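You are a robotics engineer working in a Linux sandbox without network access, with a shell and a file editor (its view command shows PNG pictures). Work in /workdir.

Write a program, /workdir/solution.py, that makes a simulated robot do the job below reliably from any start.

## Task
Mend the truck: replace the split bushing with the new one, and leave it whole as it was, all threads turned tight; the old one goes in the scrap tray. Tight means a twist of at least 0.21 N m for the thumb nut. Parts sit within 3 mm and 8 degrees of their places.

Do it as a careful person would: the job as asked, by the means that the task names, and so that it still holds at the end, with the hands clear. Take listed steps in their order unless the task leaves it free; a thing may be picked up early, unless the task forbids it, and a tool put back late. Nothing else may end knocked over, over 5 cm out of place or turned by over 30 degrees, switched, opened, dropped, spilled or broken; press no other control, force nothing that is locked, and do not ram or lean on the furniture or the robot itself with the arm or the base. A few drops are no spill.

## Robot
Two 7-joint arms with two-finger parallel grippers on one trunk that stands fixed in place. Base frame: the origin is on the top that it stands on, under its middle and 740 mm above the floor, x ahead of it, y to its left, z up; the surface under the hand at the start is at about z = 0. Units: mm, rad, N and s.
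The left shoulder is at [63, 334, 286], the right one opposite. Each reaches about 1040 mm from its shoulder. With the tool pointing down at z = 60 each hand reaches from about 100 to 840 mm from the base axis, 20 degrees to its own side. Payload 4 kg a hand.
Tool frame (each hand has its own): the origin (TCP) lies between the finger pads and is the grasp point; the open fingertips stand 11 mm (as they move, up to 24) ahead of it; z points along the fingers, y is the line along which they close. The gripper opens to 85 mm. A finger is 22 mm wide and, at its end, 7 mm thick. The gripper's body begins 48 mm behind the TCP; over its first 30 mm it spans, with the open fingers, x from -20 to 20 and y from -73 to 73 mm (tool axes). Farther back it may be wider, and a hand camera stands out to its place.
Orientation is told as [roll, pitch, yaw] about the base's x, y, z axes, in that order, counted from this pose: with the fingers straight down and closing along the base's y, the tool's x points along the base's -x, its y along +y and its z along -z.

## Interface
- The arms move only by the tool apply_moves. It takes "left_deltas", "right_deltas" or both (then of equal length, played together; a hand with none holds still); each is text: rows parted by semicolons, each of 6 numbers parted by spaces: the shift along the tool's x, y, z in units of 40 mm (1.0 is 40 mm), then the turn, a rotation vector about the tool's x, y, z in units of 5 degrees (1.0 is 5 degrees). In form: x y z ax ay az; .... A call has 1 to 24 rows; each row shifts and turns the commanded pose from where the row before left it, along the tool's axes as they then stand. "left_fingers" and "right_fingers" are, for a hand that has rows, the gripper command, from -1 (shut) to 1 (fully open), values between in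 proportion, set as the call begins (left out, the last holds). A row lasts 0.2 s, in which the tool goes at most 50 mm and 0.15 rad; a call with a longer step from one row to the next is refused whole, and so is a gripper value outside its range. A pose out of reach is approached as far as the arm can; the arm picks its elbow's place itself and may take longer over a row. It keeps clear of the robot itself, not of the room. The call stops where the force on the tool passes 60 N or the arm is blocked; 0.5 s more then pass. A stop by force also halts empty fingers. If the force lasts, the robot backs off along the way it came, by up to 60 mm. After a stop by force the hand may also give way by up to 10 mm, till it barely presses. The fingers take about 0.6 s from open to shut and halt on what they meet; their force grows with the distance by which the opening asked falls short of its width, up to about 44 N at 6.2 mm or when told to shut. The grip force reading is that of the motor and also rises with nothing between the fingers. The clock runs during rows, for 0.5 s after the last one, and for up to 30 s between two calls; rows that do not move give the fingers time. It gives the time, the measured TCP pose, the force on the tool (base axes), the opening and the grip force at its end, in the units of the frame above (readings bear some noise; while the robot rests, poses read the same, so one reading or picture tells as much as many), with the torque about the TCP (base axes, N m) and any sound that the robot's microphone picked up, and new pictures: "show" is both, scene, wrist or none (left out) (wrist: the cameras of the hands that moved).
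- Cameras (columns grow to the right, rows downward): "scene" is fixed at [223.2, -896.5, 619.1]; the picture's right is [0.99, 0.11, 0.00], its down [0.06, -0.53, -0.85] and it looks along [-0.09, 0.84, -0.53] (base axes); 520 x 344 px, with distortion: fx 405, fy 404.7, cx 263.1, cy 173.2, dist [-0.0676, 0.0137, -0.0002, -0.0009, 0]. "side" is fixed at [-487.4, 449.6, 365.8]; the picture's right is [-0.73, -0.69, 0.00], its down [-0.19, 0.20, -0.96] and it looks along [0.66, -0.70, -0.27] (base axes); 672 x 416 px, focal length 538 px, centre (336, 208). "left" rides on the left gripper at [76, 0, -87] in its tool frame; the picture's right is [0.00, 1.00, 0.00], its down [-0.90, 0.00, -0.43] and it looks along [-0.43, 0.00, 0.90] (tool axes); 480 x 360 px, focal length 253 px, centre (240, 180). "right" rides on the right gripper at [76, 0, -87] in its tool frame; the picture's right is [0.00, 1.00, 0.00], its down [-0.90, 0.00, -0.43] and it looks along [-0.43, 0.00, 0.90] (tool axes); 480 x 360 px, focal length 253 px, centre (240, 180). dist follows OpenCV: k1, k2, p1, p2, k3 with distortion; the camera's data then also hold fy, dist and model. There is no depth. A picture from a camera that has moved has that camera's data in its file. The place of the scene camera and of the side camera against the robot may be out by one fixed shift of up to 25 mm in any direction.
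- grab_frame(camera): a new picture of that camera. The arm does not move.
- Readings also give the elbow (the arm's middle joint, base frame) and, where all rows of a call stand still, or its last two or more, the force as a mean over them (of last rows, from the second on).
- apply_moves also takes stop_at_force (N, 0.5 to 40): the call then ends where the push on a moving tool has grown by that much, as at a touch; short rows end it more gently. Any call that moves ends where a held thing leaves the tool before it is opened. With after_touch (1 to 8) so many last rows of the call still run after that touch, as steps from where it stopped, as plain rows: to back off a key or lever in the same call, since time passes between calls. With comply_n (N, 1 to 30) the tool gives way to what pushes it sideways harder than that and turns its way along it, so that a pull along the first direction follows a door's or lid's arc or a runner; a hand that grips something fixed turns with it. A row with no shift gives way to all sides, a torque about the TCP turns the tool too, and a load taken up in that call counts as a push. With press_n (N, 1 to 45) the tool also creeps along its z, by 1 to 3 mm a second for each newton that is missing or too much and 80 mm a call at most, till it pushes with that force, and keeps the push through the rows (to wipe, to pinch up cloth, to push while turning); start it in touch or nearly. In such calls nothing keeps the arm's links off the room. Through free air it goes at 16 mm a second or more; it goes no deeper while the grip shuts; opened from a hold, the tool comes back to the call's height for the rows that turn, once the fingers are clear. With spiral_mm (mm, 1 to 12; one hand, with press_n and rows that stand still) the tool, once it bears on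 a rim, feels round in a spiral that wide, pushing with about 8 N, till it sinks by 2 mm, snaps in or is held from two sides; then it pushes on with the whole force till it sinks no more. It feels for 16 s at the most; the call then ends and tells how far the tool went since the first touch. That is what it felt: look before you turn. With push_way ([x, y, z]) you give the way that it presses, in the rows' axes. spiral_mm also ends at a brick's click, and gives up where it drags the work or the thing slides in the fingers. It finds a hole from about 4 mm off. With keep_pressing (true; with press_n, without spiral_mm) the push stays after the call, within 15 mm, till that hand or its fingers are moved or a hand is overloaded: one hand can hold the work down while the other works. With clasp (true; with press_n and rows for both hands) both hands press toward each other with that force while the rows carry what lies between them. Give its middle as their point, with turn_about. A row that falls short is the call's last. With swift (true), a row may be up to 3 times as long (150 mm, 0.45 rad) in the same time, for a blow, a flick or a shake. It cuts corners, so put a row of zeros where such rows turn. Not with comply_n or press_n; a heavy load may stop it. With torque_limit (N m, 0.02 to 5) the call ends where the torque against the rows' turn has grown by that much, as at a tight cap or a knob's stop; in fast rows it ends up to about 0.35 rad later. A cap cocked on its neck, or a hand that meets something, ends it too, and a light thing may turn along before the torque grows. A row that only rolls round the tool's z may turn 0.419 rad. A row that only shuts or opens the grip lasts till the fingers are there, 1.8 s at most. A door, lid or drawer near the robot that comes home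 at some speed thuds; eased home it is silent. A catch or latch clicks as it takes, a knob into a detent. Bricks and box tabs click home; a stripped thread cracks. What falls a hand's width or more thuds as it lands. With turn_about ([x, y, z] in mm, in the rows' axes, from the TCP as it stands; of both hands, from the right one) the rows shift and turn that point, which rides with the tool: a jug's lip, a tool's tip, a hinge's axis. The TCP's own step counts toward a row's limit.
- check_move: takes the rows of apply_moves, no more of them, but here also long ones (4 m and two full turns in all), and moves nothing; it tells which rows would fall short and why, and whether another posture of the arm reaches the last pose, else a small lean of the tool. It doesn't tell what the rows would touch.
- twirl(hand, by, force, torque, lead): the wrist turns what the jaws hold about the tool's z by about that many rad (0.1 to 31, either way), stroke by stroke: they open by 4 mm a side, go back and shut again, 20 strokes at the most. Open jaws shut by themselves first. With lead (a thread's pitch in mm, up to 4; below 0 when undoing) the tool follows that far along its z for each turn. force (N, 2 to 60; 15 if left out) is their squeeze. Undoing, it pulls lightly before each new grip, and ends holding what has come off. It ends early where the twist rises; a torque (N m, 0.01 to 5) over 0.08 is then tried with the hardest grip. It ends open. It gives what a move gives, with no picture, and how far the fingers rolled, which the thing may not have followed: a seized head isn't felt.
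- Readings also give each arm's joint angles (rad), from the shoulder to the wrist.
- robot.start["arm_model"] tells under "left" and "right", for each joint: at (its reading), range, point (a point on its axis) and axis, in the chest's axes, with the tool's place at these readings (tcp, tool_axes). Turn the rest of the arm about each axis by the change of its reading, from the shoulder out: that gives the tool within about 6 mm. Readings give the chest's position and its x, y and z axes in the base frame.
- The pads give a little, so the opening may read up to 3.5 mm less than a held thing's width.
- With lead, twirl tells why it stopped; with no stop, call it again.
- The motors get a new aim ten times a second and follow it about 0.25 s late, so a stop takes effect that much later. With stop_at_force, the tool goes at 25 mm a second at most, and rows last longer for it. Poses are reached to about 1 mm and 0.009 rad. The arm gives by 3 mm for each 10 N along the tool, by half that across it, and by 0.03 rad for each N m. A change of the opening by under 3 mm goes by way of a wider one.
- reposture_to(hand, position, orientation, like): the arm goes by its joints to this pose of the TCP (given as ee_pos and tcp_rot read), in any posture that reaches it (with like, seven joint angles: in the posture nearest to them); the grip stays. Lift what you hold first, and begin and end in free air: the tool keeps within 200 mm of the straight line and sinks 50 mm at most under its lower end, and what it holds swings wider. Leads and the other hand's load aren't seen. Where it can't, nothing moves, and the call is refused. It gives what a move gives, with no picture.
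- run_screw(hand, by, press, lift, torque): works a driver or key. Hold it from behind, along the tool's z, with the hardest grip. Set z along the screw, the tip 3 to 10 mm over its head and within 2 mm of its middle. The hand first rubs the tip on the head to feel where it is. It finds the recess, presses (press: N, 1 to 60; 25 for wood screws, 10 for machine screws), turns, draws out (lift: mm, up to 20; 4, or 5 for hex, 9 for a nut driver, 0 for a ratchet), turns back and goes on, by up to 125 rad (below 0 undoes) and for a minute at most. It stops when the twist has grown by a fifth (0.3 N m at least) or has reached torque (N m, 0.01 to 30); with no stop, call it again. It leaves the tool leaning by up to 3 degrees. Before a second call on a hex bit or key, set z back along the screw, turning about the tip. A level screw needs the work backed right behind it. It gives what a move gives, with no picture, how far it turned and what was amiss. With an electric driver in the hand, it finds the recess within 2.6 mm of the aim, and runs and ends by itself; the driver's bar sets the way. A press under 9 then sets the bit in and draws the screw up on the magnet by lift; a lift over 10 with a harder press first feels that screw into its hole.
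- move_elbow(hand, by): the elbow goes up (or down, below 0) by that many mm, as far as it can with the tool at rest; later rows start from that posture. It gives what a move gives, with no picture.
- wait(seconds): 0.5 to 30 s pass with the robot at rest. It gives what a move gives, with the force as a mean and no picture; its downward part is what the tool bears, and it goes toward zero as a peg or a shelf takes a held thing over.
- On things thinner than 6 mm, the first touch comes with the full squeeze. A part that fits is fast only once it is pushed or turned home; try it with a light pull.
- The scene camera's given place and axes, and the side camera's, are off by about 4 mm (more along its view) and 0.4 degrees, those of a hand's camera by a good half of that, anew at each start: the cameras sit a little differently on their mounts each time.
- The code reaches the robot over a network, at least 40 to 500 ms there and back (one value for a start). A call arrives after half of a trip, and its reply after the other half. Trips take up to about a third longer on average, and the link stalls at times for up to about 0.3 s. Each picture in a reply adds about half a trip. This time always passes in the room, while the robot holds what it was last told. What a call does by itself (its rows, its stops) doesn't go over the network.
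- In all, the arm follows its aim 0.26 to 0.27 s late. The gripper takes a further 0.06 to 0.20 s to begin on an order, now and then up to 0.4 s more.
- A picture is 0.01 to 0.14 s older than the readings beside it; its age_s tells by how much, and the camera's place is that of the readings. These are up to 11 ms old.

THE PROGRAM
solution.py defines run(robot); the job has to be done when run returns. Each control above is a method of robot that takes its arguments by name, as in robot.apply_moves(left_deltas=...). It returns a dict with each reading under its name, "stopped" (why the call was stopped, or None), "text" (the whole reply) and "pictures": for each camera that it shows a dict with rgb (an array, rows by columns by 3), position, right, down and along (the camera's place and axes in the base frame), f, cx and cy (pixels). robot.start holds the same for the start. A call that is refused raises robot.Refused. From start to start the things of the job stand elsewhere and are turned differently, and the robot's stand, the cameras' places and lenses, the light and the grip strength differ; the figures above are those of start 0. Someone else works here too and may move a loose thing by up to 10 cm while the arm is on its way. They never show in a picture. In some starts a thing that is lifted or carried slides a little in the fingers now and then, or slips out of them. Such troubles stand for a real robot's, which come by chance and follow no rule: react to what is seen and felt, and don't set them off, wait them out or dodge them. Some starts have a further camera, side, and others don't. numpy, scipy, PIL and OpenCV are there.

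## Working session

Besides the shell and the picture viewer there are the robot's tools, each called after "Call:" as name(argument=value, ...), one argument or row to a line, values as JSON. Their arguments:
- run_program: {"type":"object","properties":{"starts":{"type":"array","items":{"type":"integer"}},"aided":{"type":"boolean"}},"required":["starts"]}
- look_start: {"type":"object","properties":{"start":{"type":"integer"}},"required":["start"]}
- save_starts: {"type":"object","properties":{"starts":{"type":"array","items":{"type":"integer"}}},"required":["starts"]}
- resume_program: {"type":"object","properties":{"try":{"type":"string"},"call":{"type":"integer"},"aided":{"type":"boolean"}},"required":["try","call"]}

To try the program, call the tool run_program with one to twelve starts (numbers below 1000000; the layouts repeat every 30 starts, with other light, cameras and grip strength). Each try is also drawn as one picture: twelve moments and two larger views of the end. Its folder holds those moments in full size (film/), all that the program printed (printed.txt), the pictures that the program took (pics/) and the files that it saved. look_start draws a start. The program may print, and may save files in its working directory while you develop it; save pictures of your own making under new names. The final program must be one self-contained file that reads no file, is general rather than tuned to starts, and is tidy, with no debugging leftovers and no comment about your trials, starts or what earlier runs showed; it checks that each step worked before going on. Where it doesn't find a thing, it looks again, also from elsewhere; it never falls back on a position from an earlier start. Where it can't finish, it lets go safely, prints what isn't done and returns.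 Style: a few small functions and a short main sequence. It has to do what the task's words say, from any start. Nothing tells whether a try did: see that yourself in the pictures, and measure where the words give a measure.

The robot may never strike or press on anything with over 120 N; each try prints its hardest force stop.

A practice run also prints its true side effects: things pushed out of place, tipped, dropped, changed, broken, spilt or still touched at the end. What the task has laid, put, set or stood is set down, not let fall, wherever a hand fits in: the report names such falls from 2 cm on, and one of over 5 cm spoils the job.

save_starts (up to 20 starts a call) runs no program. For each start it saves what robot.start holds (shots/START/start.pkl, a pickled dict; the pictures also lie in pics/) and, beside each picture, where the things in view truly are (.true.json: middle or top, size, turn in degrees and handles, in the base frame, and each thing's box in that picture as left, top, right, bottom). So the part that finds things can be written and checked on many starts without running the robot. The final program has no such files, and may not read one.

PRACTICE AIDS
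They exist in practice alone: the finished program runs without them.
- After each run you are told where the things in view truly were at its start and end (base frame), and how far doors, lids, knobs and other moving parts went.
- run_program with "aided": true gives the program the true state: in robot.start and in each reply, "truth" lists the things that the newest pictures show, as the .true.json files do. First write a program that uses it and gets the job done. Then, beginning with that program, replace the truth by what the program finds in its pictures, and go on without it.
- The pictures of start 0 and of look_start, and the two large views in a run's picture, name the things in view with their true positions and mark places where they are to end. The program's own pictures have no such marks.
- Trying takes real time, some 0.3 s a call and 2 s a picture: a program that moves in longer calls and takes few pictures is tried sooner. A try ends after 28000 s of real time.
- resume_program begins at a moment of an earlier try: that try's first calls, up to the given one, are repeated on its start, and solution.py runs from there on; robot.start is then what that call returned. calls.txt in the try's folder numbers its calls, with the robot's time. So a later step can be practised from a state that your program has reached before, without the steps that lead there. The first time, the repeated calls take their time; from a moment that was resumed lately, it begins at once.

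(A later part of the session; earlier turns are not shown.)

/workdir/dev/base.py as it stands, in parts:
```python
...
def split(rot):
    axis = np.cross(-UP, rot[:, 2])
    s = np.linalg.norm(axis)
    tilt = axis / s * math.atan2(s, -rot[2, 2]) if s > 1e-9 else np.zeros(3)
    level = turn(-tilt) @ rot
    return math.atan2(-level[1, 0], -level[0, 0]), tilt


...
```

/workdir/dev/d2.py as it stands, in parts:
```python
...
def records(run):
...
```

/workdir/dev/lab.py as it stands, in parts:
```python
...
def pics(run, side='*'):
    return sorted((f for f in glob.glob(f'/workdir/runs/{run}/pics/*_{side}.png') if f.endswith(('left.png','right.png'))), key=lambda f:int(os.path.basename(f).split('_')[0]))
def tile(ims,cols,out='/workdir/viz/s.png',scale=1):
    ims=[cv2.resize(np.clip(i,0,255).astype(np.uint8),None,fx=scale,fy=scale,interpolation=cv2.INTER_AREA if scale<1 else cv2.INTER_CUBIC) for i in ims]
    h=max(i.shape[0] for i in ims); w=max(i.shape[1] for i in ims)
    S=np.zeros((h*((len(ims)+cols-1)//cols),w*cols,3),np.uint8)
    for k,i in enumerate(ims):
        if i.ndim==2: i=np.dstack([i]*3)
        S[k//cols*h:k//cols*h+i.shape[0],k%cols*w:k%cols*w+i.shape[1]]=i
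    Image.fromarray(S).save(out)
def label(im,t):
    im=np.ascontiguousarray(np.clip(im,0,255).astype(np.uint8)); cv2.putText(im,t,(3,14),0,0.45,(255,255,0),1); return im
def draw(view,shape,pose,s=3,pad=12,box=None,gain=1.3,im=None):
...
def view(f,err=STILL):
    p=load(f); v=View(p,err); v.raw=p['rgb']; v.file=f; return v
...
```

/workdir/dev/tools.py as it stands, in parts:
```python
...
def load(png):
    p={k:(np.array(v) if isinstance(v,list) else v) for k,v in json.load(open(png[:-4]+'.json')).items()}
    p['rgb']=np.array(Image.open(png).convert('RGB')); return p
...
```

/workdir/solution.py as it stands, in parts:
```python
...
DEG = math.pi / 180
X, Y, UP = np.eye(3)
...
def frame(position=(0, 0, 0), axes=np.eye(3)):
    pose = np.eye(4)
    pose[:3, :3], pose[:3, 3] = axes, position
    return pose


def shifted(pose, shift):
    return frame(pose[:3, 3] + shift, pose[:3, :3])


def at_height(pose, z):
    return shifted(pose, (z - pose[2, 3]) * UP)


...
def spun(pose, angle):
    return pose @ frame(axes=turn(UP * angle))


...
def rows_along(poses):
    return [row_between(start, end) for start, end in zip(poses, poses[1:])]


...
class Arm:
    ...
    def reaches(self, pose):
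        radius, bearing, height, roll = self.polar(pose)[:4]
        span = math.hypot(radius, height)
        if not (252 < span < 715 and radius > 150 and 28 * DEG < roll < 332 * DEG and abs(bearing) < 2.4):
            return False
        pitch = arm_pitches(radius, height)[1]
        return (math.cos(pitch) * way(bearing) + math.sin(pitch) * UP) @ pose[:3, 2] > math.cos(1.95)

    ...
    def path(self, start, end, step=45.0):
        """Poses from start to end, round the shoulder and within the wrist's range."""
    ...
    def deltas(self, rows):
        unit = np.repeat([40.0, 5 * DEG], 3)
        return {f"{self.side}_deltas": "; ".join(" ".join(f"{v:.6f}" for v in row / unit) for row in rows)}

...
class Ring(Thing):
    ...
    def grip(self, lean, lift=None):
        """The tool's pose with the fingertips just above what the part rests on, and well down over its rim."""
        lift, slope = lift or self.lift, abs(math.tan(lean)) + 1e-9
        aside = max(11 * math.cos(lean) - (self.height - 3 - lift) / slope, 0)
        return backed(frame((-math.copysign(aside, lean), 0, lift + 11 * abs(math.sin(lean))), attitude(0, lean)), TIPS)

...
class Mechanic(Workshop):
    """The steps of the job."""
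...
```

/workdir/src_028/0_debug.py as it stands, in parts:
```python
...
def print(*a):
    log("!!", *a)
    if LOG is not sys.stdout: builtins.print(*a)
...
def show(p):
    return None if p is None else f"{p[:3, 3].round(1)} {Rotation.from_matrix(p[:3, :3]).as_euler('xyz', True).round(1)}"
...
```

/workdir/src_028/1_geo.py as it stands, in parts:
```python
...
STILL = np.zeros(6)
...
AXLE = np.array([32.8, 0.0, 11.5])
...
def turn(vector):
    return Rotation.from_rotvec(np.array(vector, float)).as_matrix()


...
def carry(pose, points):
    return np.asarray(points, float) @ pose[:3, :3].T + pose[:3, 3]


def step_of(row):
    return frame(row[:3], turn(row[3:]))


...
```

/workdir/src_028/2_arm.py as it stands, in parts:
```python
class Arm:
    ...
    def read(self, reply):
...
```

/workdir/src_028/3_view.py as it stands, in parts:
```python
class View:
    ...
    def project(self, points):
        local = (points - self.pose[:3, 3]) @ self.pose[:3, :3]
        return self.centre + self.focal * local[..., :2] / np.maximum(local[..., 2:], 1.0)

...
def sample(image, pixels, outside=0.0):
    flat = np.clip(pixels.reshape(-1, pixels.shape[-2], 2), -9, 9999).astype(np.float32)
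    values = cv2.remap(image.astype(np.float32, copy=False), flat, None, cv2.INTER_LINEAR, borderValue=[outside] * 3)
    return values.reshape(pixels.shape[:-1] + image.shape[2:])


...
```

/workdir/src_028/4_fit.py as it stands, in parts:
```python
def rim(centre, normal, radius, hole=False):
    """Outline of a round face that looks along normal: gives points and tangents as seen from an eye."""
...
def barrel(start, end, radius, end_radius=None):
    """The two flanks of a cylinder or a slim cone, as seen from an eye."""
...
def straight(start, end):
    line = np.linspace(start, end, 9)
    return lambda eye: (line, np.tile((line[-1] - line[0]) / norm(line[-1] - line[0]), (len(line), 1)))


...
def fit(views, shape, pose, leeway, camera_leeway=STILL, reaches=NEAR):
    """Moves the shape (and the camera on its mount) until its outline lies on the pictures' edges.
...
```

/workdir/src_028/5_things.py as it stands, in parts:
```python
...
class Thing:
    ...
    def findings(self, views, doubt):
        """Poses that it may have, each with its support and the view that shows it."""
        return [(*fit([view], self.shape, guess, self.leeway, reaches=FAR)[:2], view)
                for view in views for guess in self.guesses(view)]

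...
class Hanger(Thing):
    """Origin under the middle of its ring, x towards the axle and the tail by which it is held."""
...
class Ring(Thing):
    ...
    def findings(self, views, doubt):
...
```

```bash
cd /workdir && cat > dev/x6.py <<'E'


def run(robot):
    job = Mechanic(robot)
    nut = job.nut; nut.pose = frame((6, -271, 0))
    for arm in job.arms:
        log(arm.side, arm.position, arm.joints)
    arm, other = job.arms
    for lean in (0, 20, -20, 30, -30, 45, -45, 60):
        line = []
        for yaw in range(0, 360, 15):
            final = spun(nut.pose, yaw * DEG) @ nut.grip(lean * DEG)
            hover = shifted(final, 60 * UP)
            if not arm.reaches(final):
                line.append("r"); continue
            poses = [arm.aim]
            way_points = [at_height(hover, 300), hover, final]
            for w in way_points:
                leg = arm.path(poses[-1], w)[1:]
                poses += leg[::-math.ceil(len(leg) * 3 / 24)][::-1]
            text = robot.check_move(**arm.deltas(rows_along(poses)))["text"]
            log(lean, yaw, text.split("\n")[-1][:300])
            line.append("." if "fall short" in text else "Y")
        print(f"{lean:4d}", "".join(line))
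E
cat src/*.py dev/x6.py > solution.py
```

```text
(no output)
```

Call:
resume_program(
  try="031_start121",
  call=349,
  aided=true,
)

```text
start 121: the program ran to its end; ended at 788 s after 129 calls; force stops 0; side effects: none; picture: runs/032_start121/film.png
truly, at the start (base frame, mm): new bushing middle [257.0, -289.0, 8.0], turned -90.0 degrees; wheel hanger middle [164.0, -150.0, 67.0], turned -90.0 degrees; cone bushing middle [140.0, -150.0, 67.0], turned -90.0 degrees; thick washer middle [140.0, -150.0, 76.0], turned -90.0 degrees; thumb nut middle [140.0, -150.0, 87.0], turned -90.0 degrees; split bushing middle [140.0, -150.0, 48.0], turned -90.0 degrees; truck scrap top [120.0, 180.0, 4.0], turned -90.0 degrees; leaflet middle [462.0, -243.0, 133.0], turned -86.0 degrees; sun stick middle [460.0, 190.0, 9.0], turned -179.0 degrees; peg board middle [160.0, -500.0, 11.0], turned -90.0 degrees
truly, at the end (base frame, mm): new bushing middle [140.0, -150.0, 48.0], turned 0.0 degrees; wheel hanger middle [165.0, -150.0, 66.0], turned -90.0 degrees; cone bushing middle [140.0, -150.0, 67.0], turned 120.0 degrees; thick washer middle [140.0, -150.0, 76.0], turned -132.0 degrees; thumb nut middle [6.0, -271.0, 8.0], turned 107.0 degrees; split bushing middle [119.0, 183.0, 12.0], turned 41.0 degrees; truck scrap top [120.0, 180.0, 4.0], turned -90.0 degrees; leaflet middle [462.0, -243.0, 133.0], turned -86.0 degrees; scrap tray middle [120.0, 180.0, 14.0], turned -90.0 degrees; peg board middle [160.0, -500.0, 11.0], turned -90.0 degrees
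   0 ................rrrr....
  20 ................rrrr....
 -20 .....rr..........rrrY...
  30 ...............rrrrrrr..
 -30 ...rrrrrrr.......rrrY...
  45 .............rrrrrrrrrr.
 -45 .rrrrrrrrrr......rr.....
  60 .............rrrrrrrrrrr
```

```bash
cd /workdir && ls runs | tail -2 && grep -v '^!!' runs/032_start121/log.txt | sed -n '1,2p' | cut -c1-200; grep -E '^(0|20|30|45|60|-20|-30) (0|45|90|135|180|300) ' runs/032_start121/log.txt | cut -c1-330
```

```text
031_start126
032_start121
left [ 140.2 -147.9  171.9] [ 1.25  0.56 -0.23  1.58  0.14  1.02  2.24]
right [ 405.1 -465.3  366.1] [-0.15  0.13  0.26  1.53 -0.03  1.49 -2.73]
0 0 left hand would fall short: row 3, 4, 5, 6 (row 3: the arm would meet the other arm; short by 27.0 mm and 0.07 rad; no clear posture reaches the last pose from here; it does with the tool turned by [0.0, -0.524, 0.0] rad about the base axes)
0 45 left hand would fall short: row 2, 3, 4, 5, 6, 7, 8, 9, 10, 11, 12 (row 2: the arm would meet the other arm; short by 7.0 mm and 0.052 rad; no clear posture reaches the last pose from here)
0 90 left hand would fall short: row 4, 5, 6, 7, 8, 9, 10, 11, 12, 13, 14, 15 (row 4: the arm would meet the other arm; short by 10.0 mm and 0.105 rad; no clear posture reaches the last pose from here; it does with the tool turned by [-0.367, -0.367, 0.0] rad about the base axes)
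0 135 left hand would fall short: row 4, 5, 6, 7, 8, 9, 10, 11, 12, 13, 14 (row 4: the arm would meet the other arm; short by 27.0 mm and 0.349 rad; no clear posture reaches the last pose from here)
0 180 left hand would fall short: row 3, 4, 5, 6, 7, 8, 9, 10, 11, 12, 13, 14 (row 3: the arm would meet the other arm; short by 5.0 mm and 0.087 rad; no clear posture reaches the last pose from here; it does with the tool turned by [-0.367, -0.367, 0.0] rad about the base axes)
0 300 left hand would fall short: row 4, 5, 6, 7, 8, 9, 10, 11, 12, 13 (row 4: the arm would meet the other arm; short by 36.0 mm and 0.07 rad; no clear posture reaches the last pose from here; it does with the tool turned by [-0.14, -0.506, 0.0] rad about the base axes)
20 0 left hand would fall short: row 3, 4, 5, 6 (row 3: the arm would meet the other arm; short by 18.0 mm and 0.052 rad; no clear posture reaches the last pose from here)
20 45 left hand would fall short: row 3, 4, 5, 6, 7, 8, 9, 10, 11, 12 (row 3: the arm would meet the other arm; short by 29.0 mm and 0.192 rad; no clear posture reaches the last pose from here)
20 90 left hand would fall short: row 6, 7, 8, 9, 10, 11, 12, 13, 14, 15 (row 6: the arm would meet the other arm; short by 27.0 mm and 0.262 rad; no clear posture reaches the last pose from here; it does with the tool turned by [0.0, -0.244, 0.087] rad about the base axes)
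20 135 left hand would fall short: row 4, 9, 10, 11, 12, 13, 14 (row 4: the arm would meet the other arm; short by 3.0 mm and 0.035 rad; no clear posture reaches the last pose from here; it does with the tool turned by [0.0, -0.262, 0.07] rad about the base axes)
20 180 left hand would fall short: row 3, 4, 5, 6, 7, 8, 9, 10, 11, 12, 13, 14 (row 3: the arm would meet the other arm; short by 13.0 mm and 0.227 rad; no clear posture reaches the last pose from here; it does with the tool turned by [0.0, -0.262, 0.0] rad about the base axes)
20 300 left hand would fall short: row 3, 4, 5, 6 (row 3: the arm would meet the other arm; short by 27.0 mm and 0.07 rad; no clear posture reaches the last pose from here)
-20 0 left hand would fall short: row 3, 4, 5, 6 (row 3: the arm would meet the other arm; short by 37.0 mm and 0.122 rad; another posture of the arm reaches the last pose)
-20 45 left hand would fall short: row 2, 3, 4, 5, 6, 7, 8, 9, 10, 11, 12 (row 2: the arm would meet the other arm; short by 18.0 mm and 0.122 rad; no clear posture reaches the last pose from here)
-20 135 left hand would fall short: row 3, 4, 5, 6, 7, 8, 9, 10, 11, 12, 13, 14 (row 3: the arm would meet the other arm; short by 5.0 mm and 0.07 rad; no clear posture reaches the last pose from here)
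-20 180 left hand would fall short: row 3, 4, 5, 6, 7, 8, 9, 10, 11, 12, 13, 14 (row 3: the arm would meet the other arm; short by 10.0 mm and 0.175 rad; no clear posture reaches the last pose from here)
-20 300 every row is in reach
30 0 left hand would fall short: row 3, 4, 5, 6 (row 3: the arm would meet the other arm; short by 16.0 mm and 0.07 rad; no clear posture reaches the last pose from here)
30 45 left hand would fall short: row 4, 5, 6, 7, 8, 9, 10, 11, 12, 13 (row 4: the arm would meet the other arm; short by 23.0 mm and 0.157 rad; no clear posture reaches the last pose from here)
30 90 left hand would fall short: row 6, 7, 8, 9, 10, 11, 12, 13, 14, 15 (row 6: the arm would meet the other arm; short by 11.0 mm and 0.122 rad; another posture of the arm reaches the last pose)
30 135 left hand would fall short: row 10, 11, 12, 13, 14 (row 10: the arm would meet the other arm; short by 26.0 mm and 0.0 rad; another posture of the arm reaches the last pose)
30 180 left hand would fall short: row 3, 4, 5, 6, 7, 8, 9, 10, 11, 12, 13, 14 (row 3: the arm would meet the other arm; short by 16.0 mm and 0.262 rad; another posture of the arm reaches the last pose)
-30 0 left hand would fall short: row 3, 4, 5, 6, 7 (row 3: the arm would meet the other arm; short by 28.0 mm and 0.105 rad; another posture of the arm reaches the last pose)
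-30 180 left hand would fall short: row 3, 4, 5, 6, 7, 8, 9, 10, 11, 12, 13, 14 (row 3: the arm would meet the other arm; short by 11.0 mm and 0.192 rad; no clear posture reaches the last pose from here)
-30 300 every row is in reach
45 0 left hand would fall short: row 4, 5, 6, 7 (row 4: the arm would meet the other arm; short by 32.0 mm and 0.14 rad; no clear posture reaches the last pose from here)
45 45 left hand would fall short: row 4, 5, 6, 7, 8, 9, 10, 11, 12, 13 (row 4: the arm would meet the other arm; short by 17.0 mm and 0.122 rad; no clear posture reaches the last pose from here)
45 90 left hand would fall short: row 5, 6, 7, 8, 9, 12 (row 5: the arm would meet the other arm; short by 31.0 mm and 0.332 rad; another posture of the arm reaches the last pose)
45 135 left hand would fall short: row 6, 7, 8, 9, 10, 11, 12, 13, 14, 15 (row 6: the arm would meet the other arm; short by 20.0 mm and 0.262 rad; another posture of the arm reaches the last pose)
45 180 left hand would fall short: row 3, 4, 5, 6, 7, 8, 9, 10, 11, 12, 13, 14 (row 3: the arm would meet the other arm; short by 34.0 mm and 0.593 rad; another posture of the arm reaches the last pose)
60 0 left hand would fall short: row 3, 4, 5, 6, 7, 8, 9, 10, 11, 12 (row 3: the arm would meet the other arm; short by 32.0 mm and 0.175 rad; no clear posture reaches the last pose from here)
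60 45 left hand would fall short: row 5, 6, 7, 8, 9, 10, 11, 12, 13, 14 (row 5: the arm would meet the other arm; short by 25.0 mm and 0.192 rad; no clear posture reaches the last pose from here)
60 90 left hand would fall short: row 4, 5, 6, 7, 8, 9, 10, 11, 12, 13 (row 4: the arm would meet the other arm; short by 12.0 mm and 0.122 rad; no clear posture reaches the last pose from here; it does with the tool turned by [0.0, 0.14, -0.227] rad about the base axes)
60 135 left hand would fall short: row 4, 5, 6, 7, 8, 9, 10, 11, 12, 13, 14, 15 (row 4: the arm would meet the other arm; short by 29.0 mm and 0.384 rad; another posture of the arm reaches the last pose)
60 180 left hand would fall short: row 2, 3, 4, 5, 6, 7, 8, 9, 10, 11, 12, 13, 14 (row 2: the arm would meet the other arm; short by 6.0 mm and 0.122 rad; another posture of the arm reaches the last pose)
```

```bash
cd /workdir && cat dev/d2.py; cat dev/t27.py; ls runs | tr '\n' ' ' | sed 's/0[01][0-9]_start[0-9]* //g; s/02[0-7]_start[0-9]* //g'
```

```text
exec(open('/workdir/dev/lab.py').read())
class FR:
    def __init__(s):
        import pickle
        s.start=pickle.load(open(sorted(glob.glob('/workdir/shots/*/start.pkl'))[0],'rb'))
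W=Workshop(FR())
PART={p.name:p for p in W.parts}
def records(run):
    L=[json.loads(l) for l in open(f'/workdir/runs/{run}/looks.jsonl')]
    P=pics(run)
    P=[p for p in P if not os.path.basename(p).startswith('000_')] if len(P)>len(L) else P
    assert len(P)==len(L),(run,len(P),len(L))
    for f,l in zip(P,L):
        l['file']=f; l['T']={t['name']:t for t in l['truth']}
    return L
exec(open('/workdir/dev/d2.py').read())
L=records('028_start142')
idx=[i for i,l in enumerate(L) if l['T'].get('wheel hanger',{}).get('tilt',0)>80][:5]
ims=[]
for i in [idx[0]-1]+idx:
    v=view(L[i]['file'],np.array(L[i]['err'])); c=v.project(np.array(L[i]['T']['wheel hanger']['centre'])).astype(int)
    r=75 if L[i]['caller']=='orbit' else 110
    im=cv2.getRectSubPix(v.raw,(2*r,2*r),tuple(map(float,c))); ims.append(cv2.resize(im,(420,420),interpolation=cv2.INTER_CUBIC)*1.4)
print(idx,L[idx[0]]['T']['wheel hanger'])
tile(ims,3)
028_start105 028_start107 028_start108 028_start109 028_start112 028_start113 028_start114 028_start128 028_start136 028_start139 028_start142 028_start98 029_start142 030_start142 031_start115 031_start116 031_start117 031_start118 031_start119 031_start120 031_start121 031_start122 031_start123 031_start124 031_start125 031_start126 032_start121 
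```

```bash
cd /workdir && cat > dev/t29.py <<'E'
exec(open('/workdir/dev/lab.py').read())
fs=pics('031_start120')
for k,f in enumerate(fs[20:36],20):
    j=json.load(open(f[:-4]+'.json')); print(k,os.path.basename(f), np.round(j['position']), np.round(j['along'],2))
tile([label(view(f).raw*1.2,os.path.basename(f)) for f in fs[23:32]],3)
E
python3 dev/t29.py
```

```text
20 223_left.png [141.  59. 128.] [-0.14  0.81 -0.57]
21 230_left.png [  92. -114.  125.] [-0.41 -0.71 -0.57]
22 243_left.png [245. -90. 172.] [-0.71 -0.41 -0.57]
23 263_left.png [ 220. -220.  169.] [ 0.61 -0.01 -0.79]
24 275_left.png [ 205. -190.  417.] [ 0.39 -0.17 -0.9 ]
25 279_left.png [ 244. -290.  416.] [ 0.18  0.4  -0.9 ]
26 282_left.png [ 344. -251.  417.] [-0.39  0.17 -0.9 ]
27 285_left.png [ 304. -151.  417.] [-0.17 -0.4  -0.9 ]
28 291_left.png [ 174. -207.  170.] [ 0.6  -0.09 -0.79]
29 302_left.png [ 161. -180.  257.] [ 0.38 -0.2  -0.9 ]
30 305_left.png [ 192. -282.  257.] [ 0.2   0.38 -0.9 ]
31 308_left.png [ 294. -250.  256.] [-0.38  0.2  -0.9 ]
32 313_left.png [ 263. -148.  256.] [-0.2  -0.38 -0.9 ]
33 320_left.png [ 172. -208.  166.] [ 0.63 -0.08 -0.77]
34 330_left.png [ 166. -182.  257.] [ 0.38 -0.2  -0.9 ]
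35 333_left.png [ 199. -283.  257.] [ 0.2   0.38 -0.9 ]
```

View /workdir/viz/s.png

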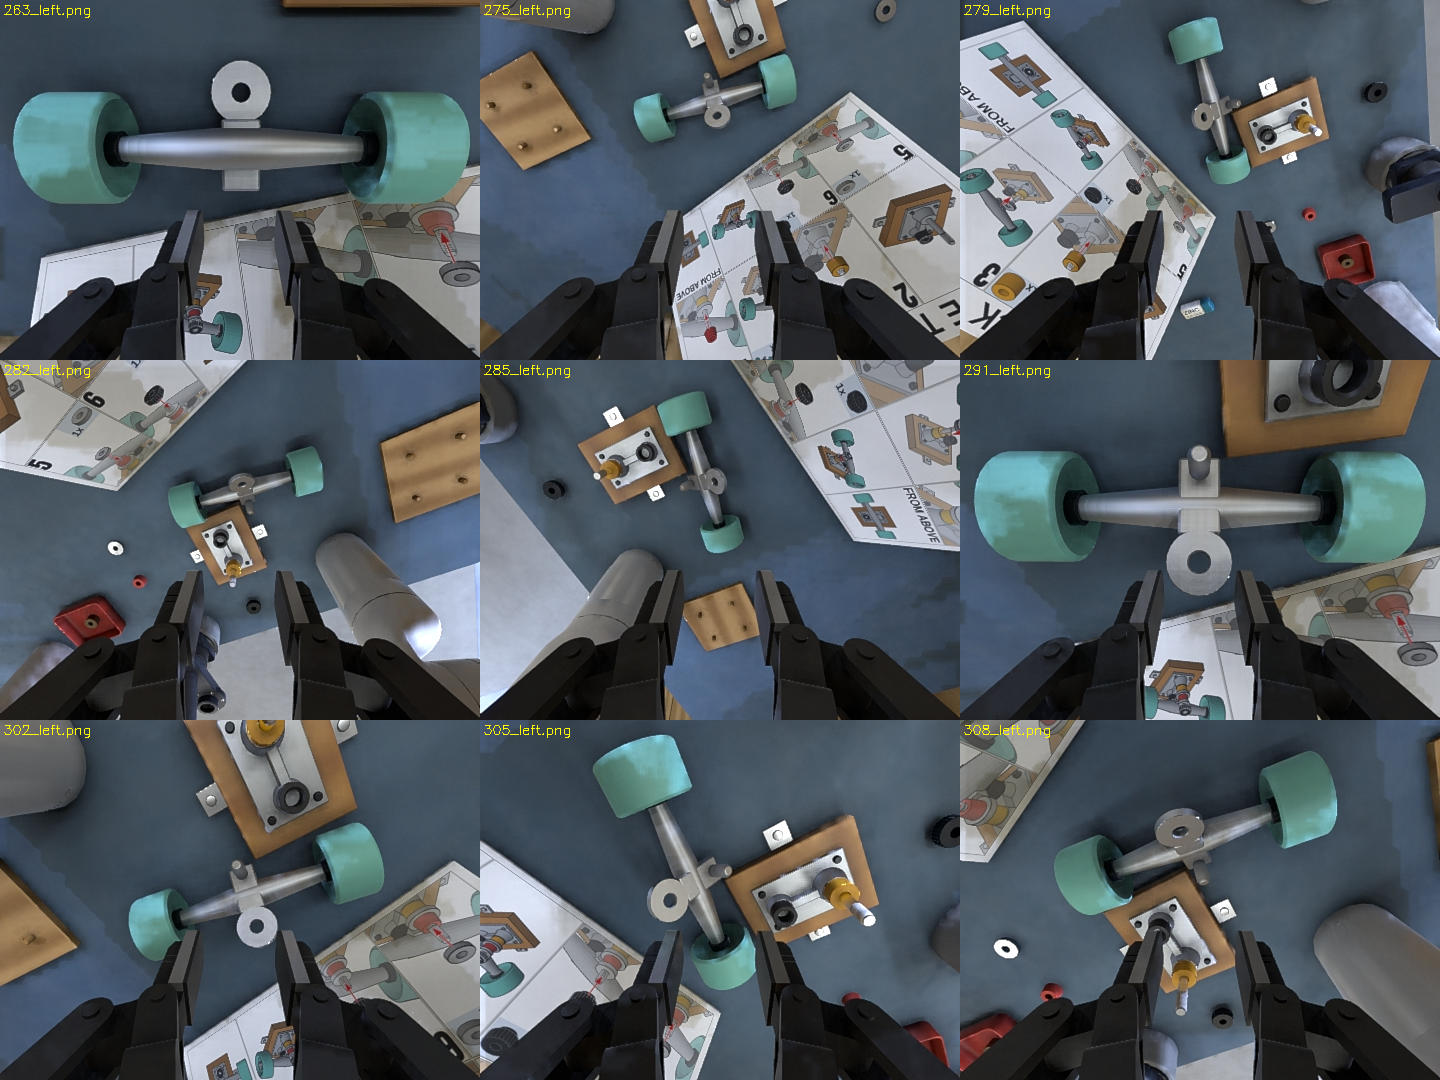

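```bash
cd /workdir && cat > dev/t30.py <<'E'
exec(open('/workdir/dev/d2.py').read())
H=Hanger()
MID=[rim(5.85*UP,UP,17.65,hole=True),rim(5.85*UP,UP,5.45,hole=True),rim(0.15*UP,-UP,17.65,hole=True),rim(0.15*UP,-UP,5.45,hole=True),
     straight((59.3,-9,9.2),(59.3,9,9.2))]
def rolled(th): return frame(axes=turn(Y*th))@frame(-AXLE)
def scan(views,pose,shape=MID,step=8):
    axle=frame(carry(pose,AXLE),turn(UP*math.atan2(-pose[0,1],pose[1,1])))
    R=[]
    for flip in (0,math.pi):
        for th in np.arange(-24,235,step):
            p,s,_=fit(views,shape,spun(axle,flip)@rolled(th*DEG),(2,1,2,0,0.05,0),reaches=(5,3,2,1.5))
            R.append((s,round(flip/DEG),th,p))
    return sorted(R,key=lambda r:-r[0])
if __name__=='__main__':
    fs=pics('031_start120')
    for ks in ((24,25,26,27),(29,30,31,32),(28,),(33,),(23,)):
        V=[view(fs[k]) for k in ks]
        H.pose=frame((250,-220,0))@H.lying
        pose,s,_=max(H.findings(V,None),key=lambda r:r[1])
        t=time.time(); R=scan(V,pose)
        print(ks,show(pose),round(s,2),[(round(float(r[0]),2),r[1],int(r[2])) for r in R[:7]],round(time.time()-t,1))
        if ks[0]==29:
            best=R[0][3]
            for rad,u,z0,z1 in ((5.5,52.5,-2,-24),):
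                sh=H.shape+MID+[barrel((u,0,z0),(u,0,z1),rad)]
                ims=[draw(v,sh,best,s=4,box=np.r_[v.project(carry(best,AXLE))-55,v.project(carry(best,AXLE))+55].astype(int)) for v in V]
    v=view(fs[28]); ims.append(draw(v,sh,best,s=2,box=(130,60,350,280)))
    tile(ims,3)
E
python3 dev/t30.py
```

```text
(24, 25, 26, 27) [ 229.5 -216.3   14.2] [  0.  -24.8  -7.6] 0.79 [(0.84, 0, 136), (0.76, 0, 128), (0.63, 0, 104), (0.63, 0, 88), (0.6, 0, 80), (0.6, 0, 96), (0.55, 180, 80)] 1.0
(29, 30, 31, 32) [ 231.9 -216.6   12.8] [ -0.2 -26.7  -7.4] 0.75 [(0.71, 0, 136), (0.56, 0, 128), (0.54, 0, 96), (0.52, 180, 72), (0.52, 0, 64), (0.49, 180, 80), (0.48, 0, 72)] 1.0
(28,) [ 229.6 -215.8   10.4] [ -0.  -31.7  -7.6] 0.67 [(0.71, 0, 64), (0.65, 0, 72), (0.54, 180, 80), (0.52, 0, 144), (0.51, 0, 128), (0.45, 180, 160), (0.45, 0, 48)] 0.3
(33,) [ 241.3 -214.9    9. ] [ -0.3 -28.4  -2. ] 0.4 [(0.62, 0, 64), (0.52, 0, 32), (0.51, 0, 24), (0.48, 0, -24), (0.47, 0, -16), (0.46, 180, 208), (0.45, 0, 40)] 0.3
(23,) [ 273.1 -220.3   13.5] [ -0.1 -24.5  -0.3] 0.85 [(0.99, 0, -24), (0.84, 0, 232), (0.76, 0, -16), (0.75, 180, 224), (0.74, 0, 64), (0.63, 0, 8), (0.59, 0, 0)] 0.3
```

View /workdir/viz/s.png

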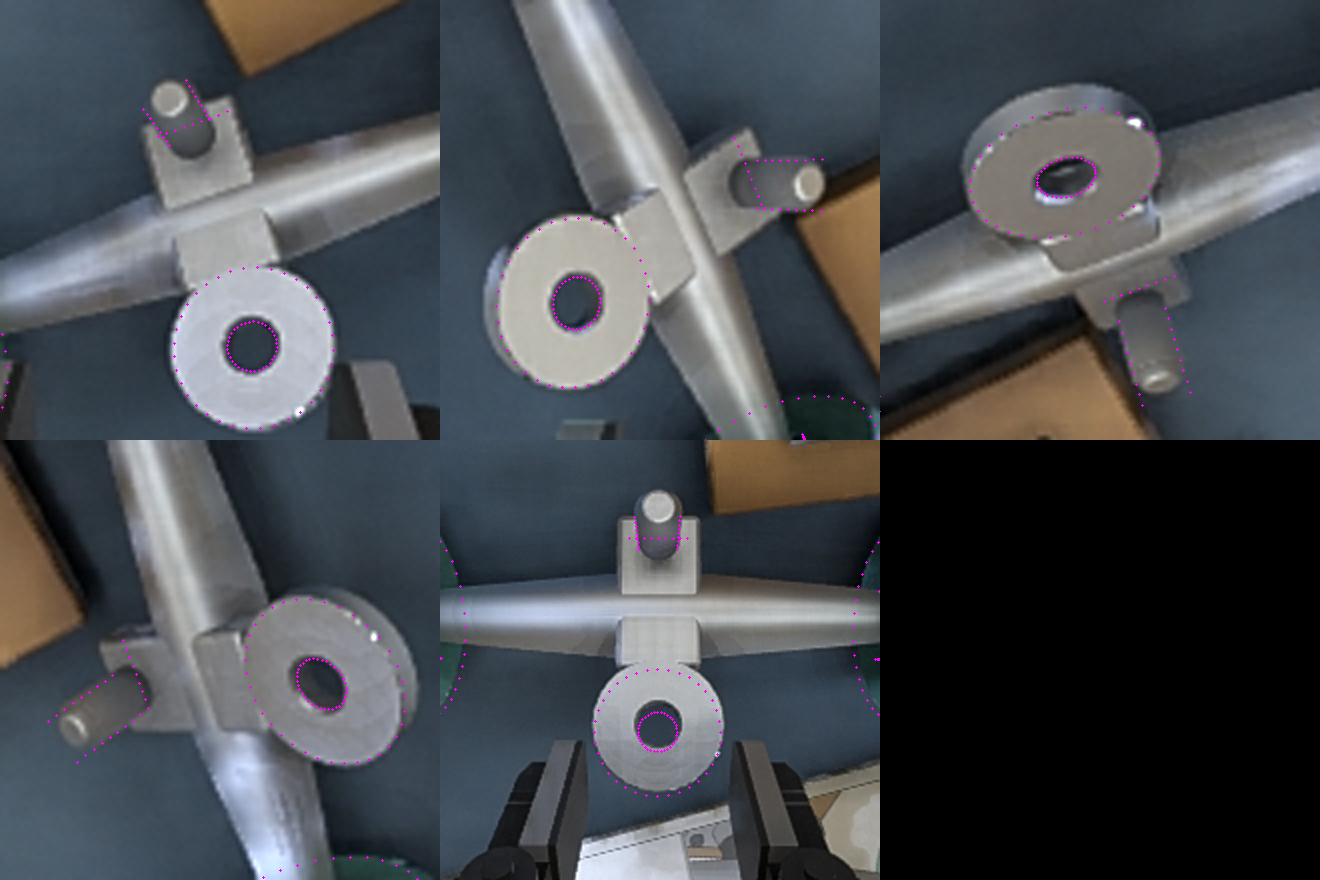

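```bash
cd /workdir && cat > dev/t31.py <<'E'
__name__='x'
exec(open('/workdir/dev/t30.py').read())
fs=pics('031_start120')
V=[view(fs[k]) for k in (29,30,31,32)]
H.pose=frame((250,-220,0))@H.lying
pose,s,_=max(H.findings(V,None),key=lambda r:r[1])
best=scan(V,pose)[0][3]
best,s,err=fit(V,H.shape+MID[2:4],best,(3,3,3,.03,.05,.05),(2,2,3.5,.004,.004,.004))
for v in V: v.pose=v.pose@step_of(err)
print(show(best),s,err)
def best_of(make,grid):
    R=sorted(((fit(V,make(*g)*8,best,STILL,reaches=(1.5,))[1],g) for g in itertools.product(*grid)),key=lambda r:-r[0])
    print([(round(float(s),2),tuple(map(float,g))) for s,g in R[:5]])
best_of(lambda u,z,r:[rim((u,0,z),-UP,r,hole=True)],(np.arange(50,56,.5),np.arange(-27,-17,.5),(3,3.5,4,4.5)))
best_of(lambda u,r0,r1:[barrel((u,0,-4),(u,0,-20),r0,r1)],(np.arange(50,56,.5),(4,4.5,5,5.5,6),(3.5,4,4.5,5,5.5)))
best_of(lambda y,z:[straight((42,y,z),(58,y,z)),straight((42,-y,z),(58,-y,z))],(np.arange(7,12,.5),np.arange(-3,5,.5)))
best_of(lambda u,z:[straight((u,-9,z),(u,9,z))],(np.arange(57,62,.5),np.arange(-3,5,.5)))
E
python3 dev/t31.py
```

```text
[ 270.1 -221.4   68.1] [-179.9   44.8  172.5] 0.79967016 [ 0.16 -0.1   1.15 -0.    0.   -0.  ]
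[(0.94, (52.0, -20.5, 4.0)), (0.93, (51.5, -21.0, 4.0)), (0.92, (51.0, -22.0, 4.0)), (0.9, (51.5, -21.0, 4.5)), (0.89, (52.0, -20.5, 4.5))]
[(0.84, (52.0, 6.0, 5.5)), (0.83, (51.5, 6.0, 5.5)), (0.83, (51.0, 6.0, 5.5)), (0.79, (51.5, 5.5, 5.5)), (0.78, (53.0, 6.0, 5.5))]
[(0.95, (11.5, -0.5)), (0.94, (11.5, 0.0)), (0.92, (11.5, 0.5)), (0.91, (11.5, 1.0)), (0.88, (11.0, -0.5))]
[(0.67, (59.0, 0.0)), (0.65, (61.5, 4.5)), (0.64, (59.0, 0.5)), (0.63, (58.0, -0.5)), (0.63, (59.5, 1.0))]
```

```bash
cd /workdir && cat > dev/t32.py <<'E'
__name__='x'
exec(open('/workdir/dev/t30.py').read())
def from_below(edge):
    return lambda eye: edge(eye) if eye[2] < 0.45 * norm(eye) else np.zeros((2, 0, 3))
RING=[rim(z*UP,side*UP,r,hole=True) for z,side in ((5.85,1),(0.15,-1)) for r in (17.65,5.45)]
PIN=[from_below(e) for e in (barrel((52,0,-2),(52,0,-18),5.8),rim((52,0,-20.7),-UP,4,hole=True))]
TAIL=[straight((59.3,-9,9.2),(59.3,9,9.2))]
SH=RING+PIN+PIN[:1]+TAIL
def bulk_free(views,p):
    pts=carry(p,[(12*math.cos(a),12*math.sin(a),3) for a in np.arange(12)*30*DEG]+[(52,0,z) for z in (-5,-10,-15,-18)]+[(55,y,4) for y in (-7,0,7)])
    return np.mean([sample(v.table,v.project(pts)[None]).mean() for v in views])
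groups=[]
for run in sorted(os.listdir('/workdir/runs')):
    if run[:3] not in('028','029','030'): continue
    try: L=records(run)
    except AssertionError:
        L=[json.loads(l) for l in open(f'/workdir/runs/{run}/looks.jsonl')]; P=pics(run)[-len(L):]
        for f,l in zip(P,L): l['file']=f; l['T']={t['name']:t for t in l['truth']}
    last=None;n=0
    for l in L:
        t=l['T'].get('wheel hanger')
        if not t or t['centre'][2]>50 or l['load']=='wheel hanger' or norm((np.array(l['pose'])[:3,3]-t['centre'])[:2])>90: last=None; continue
        orbit=abs(np.array(l['pose'])[2,2]+1)<1e-3 and np.array(l['pose'])[2,3]>160
        if orbit and last is not None and len(last[2])<4: last[2].append(l)
        else:
            n+=1
            g=(run,t,[l]); last=g if orbit else None
            if n<=6: groups.append(g)
for run,t,ls in groups:
    V=[view(l['file'],np.array(l['err'])) for l in ls]
    H.pose=frame((0,0,0))
    F=H.findings(V,None)
    pose,s,_=max(F,key=lambda r:r[1])
    if s<0.42: print(run,'not seen'); continue
    R=scan(V,pose,SH)
    R=sorted([(r[0]-bulk_free(V,r[3]),)+r[1:] for r in R[:25]],key=lambda r:-r[0])
    b=R[0]; rival=next(r for r in R if r[1]!=b[1] or abs(r[2]-b[2])>20)
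    print(run[:3],run[9:],len(V),round(np.array(ls[0]['pose'])[2,3]),'tilt',t['tilt'],'wheels',round(s,2),'best',round(float(b[0]),2),int(b[2]),round(math.degrees(math.acos(b[3][2,2]))),'rival',round(float(rival[0]),2),rival[1]!=b[1],int(rival[2]))
E
python3 dev/t32.py
```

```text
Traceback (most recent call last):
  File "/workdir/dev/t32.py", line 15, in <module>
    try: L=records(run)
           ~~~~~~~^^^^^
  File "<string>", line 9, in records
FileNotFoundError: [Errno 2] No such file or directory: '/workdir/runs/029_start142/looks.jsonl'
```

```bash
cd /workdir && ls runs/029_start142 runs/030_start142 runs/030_start142/pics | tr '\n' ' ' | cut -c1-1500; cat runs/030_start142/printed.txt | cut -c1-150
```

```text
runs/029_start142: calls.txt film film.png log.txt pics printed.txt solution.py  runs/030_start142: calls.txt film film.png log.txt looks.jsonl pics printed.txt solution.py  runs/030_start142/pics: 317_left.json 317_left.png 320_left.json 320_left.png 322_left.json 322_left.png 324_left.json 324_left.png 326_left.json 326_left.png 330_left.json 330_left.png 333_left.json 333_left.png 335_left.json 335_left.png 337_left.json 337_left.png 339_left.json 339_left.png 343_left.json 343_left.png 347_left.json 347_left.png 349_left.json 349_left.png 351_left.json 351_left.png 354_left.json 354_left.png 359_left.json 359_left.png 361_left.json 361_left.png 363_left.json 363_left.png 365_left.json 365_left.png 368_left.json 368_left.png 371_left.json 371_left.png 374_left.json 374_left.png 376_left.json 376_left.png 378_left.json 378_left.png 
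lifted [238.2 -49.   98.4] 35.6 [ 0.1 -0.1 -4.4] ([248.0, -48.0, 65.0], -84.0, 89)
stands [239.  -50.   74.6] 35.6 [-0.5  0.5 -1.4] ([249.0, -49.0, 41.0], -83.0, 88)
drawn -32 [271.7 -45.6  74.5] 35.6 [0.1 1.9 3.3] ([269.0, -46.0, 40.0], -83.0, 116)
drawn -60 [300.8 -44.5  64.4] 35.6 [ 1.6 -0.4  5. ] ([287.0, -46.0, 37.0], -83.0, 147)
drawn -78 [318.3 -41.7  53. ] 35.6 [ 2.2 -1.4  3.5] ([299.0, -44.0, 34.0], -83.0, 168)
laid [316.8 -39.4 108.5] 52.4 [-0.6  0.2 -0.5] ([300.0, -43.0, 34.0], -83.0, 171)
orbit [299.5 -42.9 169.7] 52.4 [0.6 0.  0.4] ([300.0, -43.0, 34.0], -83.0, 171)
orbit [299.2 -43.5 171.2] 52.4 [-0.7 -0.1  0.4] ([300.0, -43.0, 34.0], -83.0, 171)
orbit [300.  -43.5 171.4] 52.4 [0.8 0.5 0.4] ([300.0, -43.0, 34.0], -83.0, 171)
orbit [299.7 -43.6 170.7] 52.4 [ 0.4  0.2 -0.2] ([300.0, -43.0, 34.0], -83.0, 171)
ring [324.85 -39.95  38.64]
hover [323.5 -39.9 120. ] 52.4 [ 0.1  0.  -0.2] ([300.0, -43.0, 34.0], -83.0, 171)
gripped [324.3 -39.6  49.1] 35.3 [-0.7  0.7 -1.5] ([300.0, -43.0, 34.0], -83.0, 171)
lifted 25 [324.8 -39.2  74.1] 35.3 [-0.2  0.7 -4.7] ([309.0, -41.0, 49.0], -84.0, 142)
lifted [325.5 -39.8 105.6] 35.3 [ 0.5  0.5 -5.3] ([310.0, -41.0, 81.0], -84.0, 142)
loosened [325.4 -39.3 105.3] 35.3 [ 0.1  0.1 -4.6] ([325.0, -38.0, 75.0], -85.0, 106)
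stands [324.9 -40.3  71. ] 35.3 [-0.5 -0.3 -1.3] ([324.0, -41.0, 41.0], -84.0, 107)
drawn -32 [293.5 -44.3  68.8] 35.3 [ 0.7 -0.3  2.1] ([302.0, -43.0, 41.0], -84.0, 86)
drawn -60 [269.3 -48.7  66.2] 35.3 [ 3.6  2.  18.1] ([283.0, -47.0, 41.0], -84.0, 72)
drawn -78 [248.2 -48.5  31.7] 35.1 [ 0.3  0.5 -0.4] ([274.0, -47.0, 42.0], -85.0, 21)
laid [246.5 -50.8  91.6] 51.8 [ 0.3 -0.3 -0.5] ([259.0, -50.0, 31.0], -84.0, 8)
orbit [258.8 -49.8 169.4] 51.8 [-1.1 -0.3  0.4] ([259.0, -50.0, 31.0], -84.0, 9)
orbit [258.4 -49.8 170.1] 51.8 [ 0.  -0.2  0.6] ([259.0, -50.0, 31.0], -84.0, 9)
orbit [259.1 -49.7 169.6] 51.8 [-0.3 -0.2  0.1] ([259.0, -50.0, 31.0], -84.0, 9)
orbit [258.9 -49.7 169.7] 51.8 [ 1.2 -0.4  1.1] ([259.0, -50.0, 31.0], -84.0, 9)
```

```bash
cd /workdir && sed -i "s/not in('028','029','030')/not in('028','030')/" dev/t32.py && timeout 550 python3 dev/t32.py
```

```text
028_start105 not seen
028_start105 not seen
028_start107 not seen
028_start107 not seen
028_start108 not seen
028_start108 not seen
028_start109 not seen
028_start109 not seen
028 112 1 99 tilt 25 wheels 0.81 best 0.97 -24 22 rival 0.7 False 64
028 112 1 100 tilt 25 wheels 0.87 best 0.99 -24 25 rival 0.64 False 232
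028 113 1 100 tilt 25 wheels 0.87 best 0.98 -24 25 rival 0.61 True 128
028 113 1 100 tilt 25 wheels 0.84 best 0.96 -24 25 rival 0.55 True 128
028 114 1 100 tilt 25 wheels 0.86 best 0.96 -24 25 rival 0.67 False 64
028 114 1 101 tilt 25 wheels 0.83 best 0.98 -24 23 rival 0.6 False 232
028 128 1 100 tilt 25 wheels 0.81 best 0.87 -24 24 rival 0.64 False 232
028 128 1 100 tilt 25 wheels 0.83 best 0.88 -24 23 rival 0.63 False 232
028_start136 not seen
028_start136 not seen
028_start139 not seen
028_start139 not seen
028 142 1 100 tilt 25 wheels 0.89 best 0.96 -24 24 rival 0.67 False 64
028 142 1 100 tilt 25 wheels 0.86 best 1.0 -24 25 rival 0.72 False 0
028 142 4 329 tilt 86 wheels 0.77 best 0.59 96 93 rival 0.44 False 120
028_start142 not seen
028 142 4 170 tilt 86 wheels 0.74 best 0.71 88 86 rival 0.27 True 232
028_start142 not seen
028_start98 not seen
028_start98 not seen
030_start142 not seen
030_start142 not seen
030_start142 not seen
030 142 1 53 tilt 168 wheels 0.43 best 0.49 56 56 rival 0.44 False 80
030 142 1 108 tilt 171 wheels 0.64 best 0.72 40 40 rival 0.68 True 168
030 142 4 170 tilt 171 wheels 0.77 best 0.58 32 31 rival 0.55 True 168
```

```bash
cd /workdir && python3 - <<'E'
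s=open('/workdir/dev/t32.py').read()
s=s.replace("if n<=6: groups.append(g)","if n<=(30 if '142' in run else 1) and (t['tilt']!=86 or n<8): groups.append(g)")
s=s.replace("V=[view(l['file'],np.array(l['err'])) for l in ls]\n    H.pose=frame((0,0,0))","""V=[view(l['file'],np.array(l['err']) if run[:3]=='028' else ERR) for l in ls]
    H.pose=frame((*t['centre'][:2],0),turn(UP*(t['yaw']+90)*DEG))@frame((8.8*math.cos(t['tilt']*DEG),0,0))@H.lying""")
s=s.replace("groups=[]","groups=[];ERR=np.array(records('028_start142')[-1]['err'])")
open('/workdir/dev/t32.py','w').write(s)
s=open('/workdir/dev/t30.py').read()
s=s.replace("np.arange(-24,235,step)","np.r_[-24:1:step,72:235:step]")
open('/workdir/dev/t30.py','w').write(s)
E
timeout 550 python3 dev/t32.py
```

```text
028 105 1 100 tilt 25 wheels 0.85 best 0.88 -24 24 rival 0.54 False 232
028 107 1 101 tilt 25 wheels 0.89 best 0.98 -24 25 rival 0.73 False 232
028 108 1 100 tilt 25 wheels 0.88 best 0.97 -24 24 rival 0.57 False 232
028 109 1 99 tilt 25 wheels 0.81 best 0.97 -24 22 rival 0.6 False 232
028 112 1 99 tilt 25 wheels 0.82 best 0.97 -24 22 rival 0.69 False 0
028 113 1 100 tilt 25 wheels 0.87 best 0.98 -24 25 rival 0.61 True 128
028 114 1 100 tilt 25 wheels 0.86 best 0.96 -24 25 rival 0.59 False 232
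028 128 1 100 tilt 25 wheels 0.81 best 0.87 -24 24 rival 0.64 False 232
028 136 1 100 tilt 25 wheels 0.87 best 0.94 -24 25 rival 0.67 False 232
028 139 1 100 tilt 25 wheels 0.81 best 0.9 -24 23 rival 0.56 False 232
028 142 1 100 tilt 25 wheels 0.89 best 0.96 -24 24 rival 0.61 False 232
028 142 1 100 tilt 25 wheels 0.86 best 0.99 -24 24 rival 0.72 False 0
028 142 4 329 tilt 86 wheels 0.78 best 0.64 88 89 rival 0.45 False 120
028 142 1 103 tilt 86 wheels 0.67 best 0.42 88 87 rival 0.28 False 208
028 142 4 170 tilt 86 wheels 0.74 best 0.71 88 86 rival 0.27 True 232
028 142 1 101 tilt 86 wheels 0.72 best 0.4 96 94 rival 0.17 False 72
028 142 4 170 tilt 86 wheels 0.75 best 0.7 88 87 rival 0.23 True 232
028 142 4 170 tilt 85 wheels 0.77 best 0.5 96 95 rival 0.41 False 72
028 142 1 100 tilt 85 wheels 0.73 best 0.4 88 86 rival 0.1 False 216
028 142 4 170 tilt 85 wheels 0.74 best 0.53 80 83 rival 0.27 False 104
028 142 1 102 tilt 85 wheels 0.74 best 0.34 88 86 rival 0.09 True 216
028 142 4 170 tilt 85 wheels 0.78 best 0.51 88 88 rival 0.24 True 232
028 142 1 101 tilt 85 wheels 0.68 best 0.33 88 86 rival 0.12 True 176
028 142 4 170 tilt 85 wheels 0.73 best 0.55 88 87 rival 0.22 False 112
028 142 1 102 tilt 85 wheels 0.67 best 0.38 88 86 rival 0.23 True -8
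028 98 1 100 tilt 25 wheels 0.82 best 0.83 -24 22 rival 0.67 False 232
030 142 1 75 tilt 88 wheels 0.69 best 0.68 88 89 rival 0.25 False 232
030 142 1 74 tilt 116 wheels 0.67 best 0.71 120 118 rival 0.63 False 72
030 142 1 64 tilt 147 wheels 0.65 best 0.83 144 147 rival 0.44 False 80
030 142 1 53 tilt 168 wheels 0.6 best 0.74 168 167 rival 0.44 True 128
030 142 1 108 tilt 171 wheels 0.62 best 0.68 168 166 rival 0.5 False 192
030 142 4 170 tilt 171 wheels 0.77 best 0.86 168 171 rival 0.49 False 192
030 142 1 120 tilt 171 wheels 0.66 best 0.68 168 170 rival 0.53 False 72
030 142 1 49 tilt 171 wheels 0.56 best 0.76 168 168 rival 0.36 False 192
030 142 1 74 tilt 142 wheels 0.43 best 0.58 144 148 rival 0.46 False 72
030 142 1 71 tilt 107 wheels 0.64 best 0.81 104 106 rival 0.58 True 96
030 142 1 66 tilt 72 wheels 0.61 best 0.52 72 73 rival 0.4 True -16
030_start142 not seen
030 142 1 92 tilt 8 wheels 0.87 best 0.97 -8 9 rival 0.58 True -24
030 142 4 169 tilt 9 wheels 0.9 best 0.96 -8 10 rival 0.56 True 216
```

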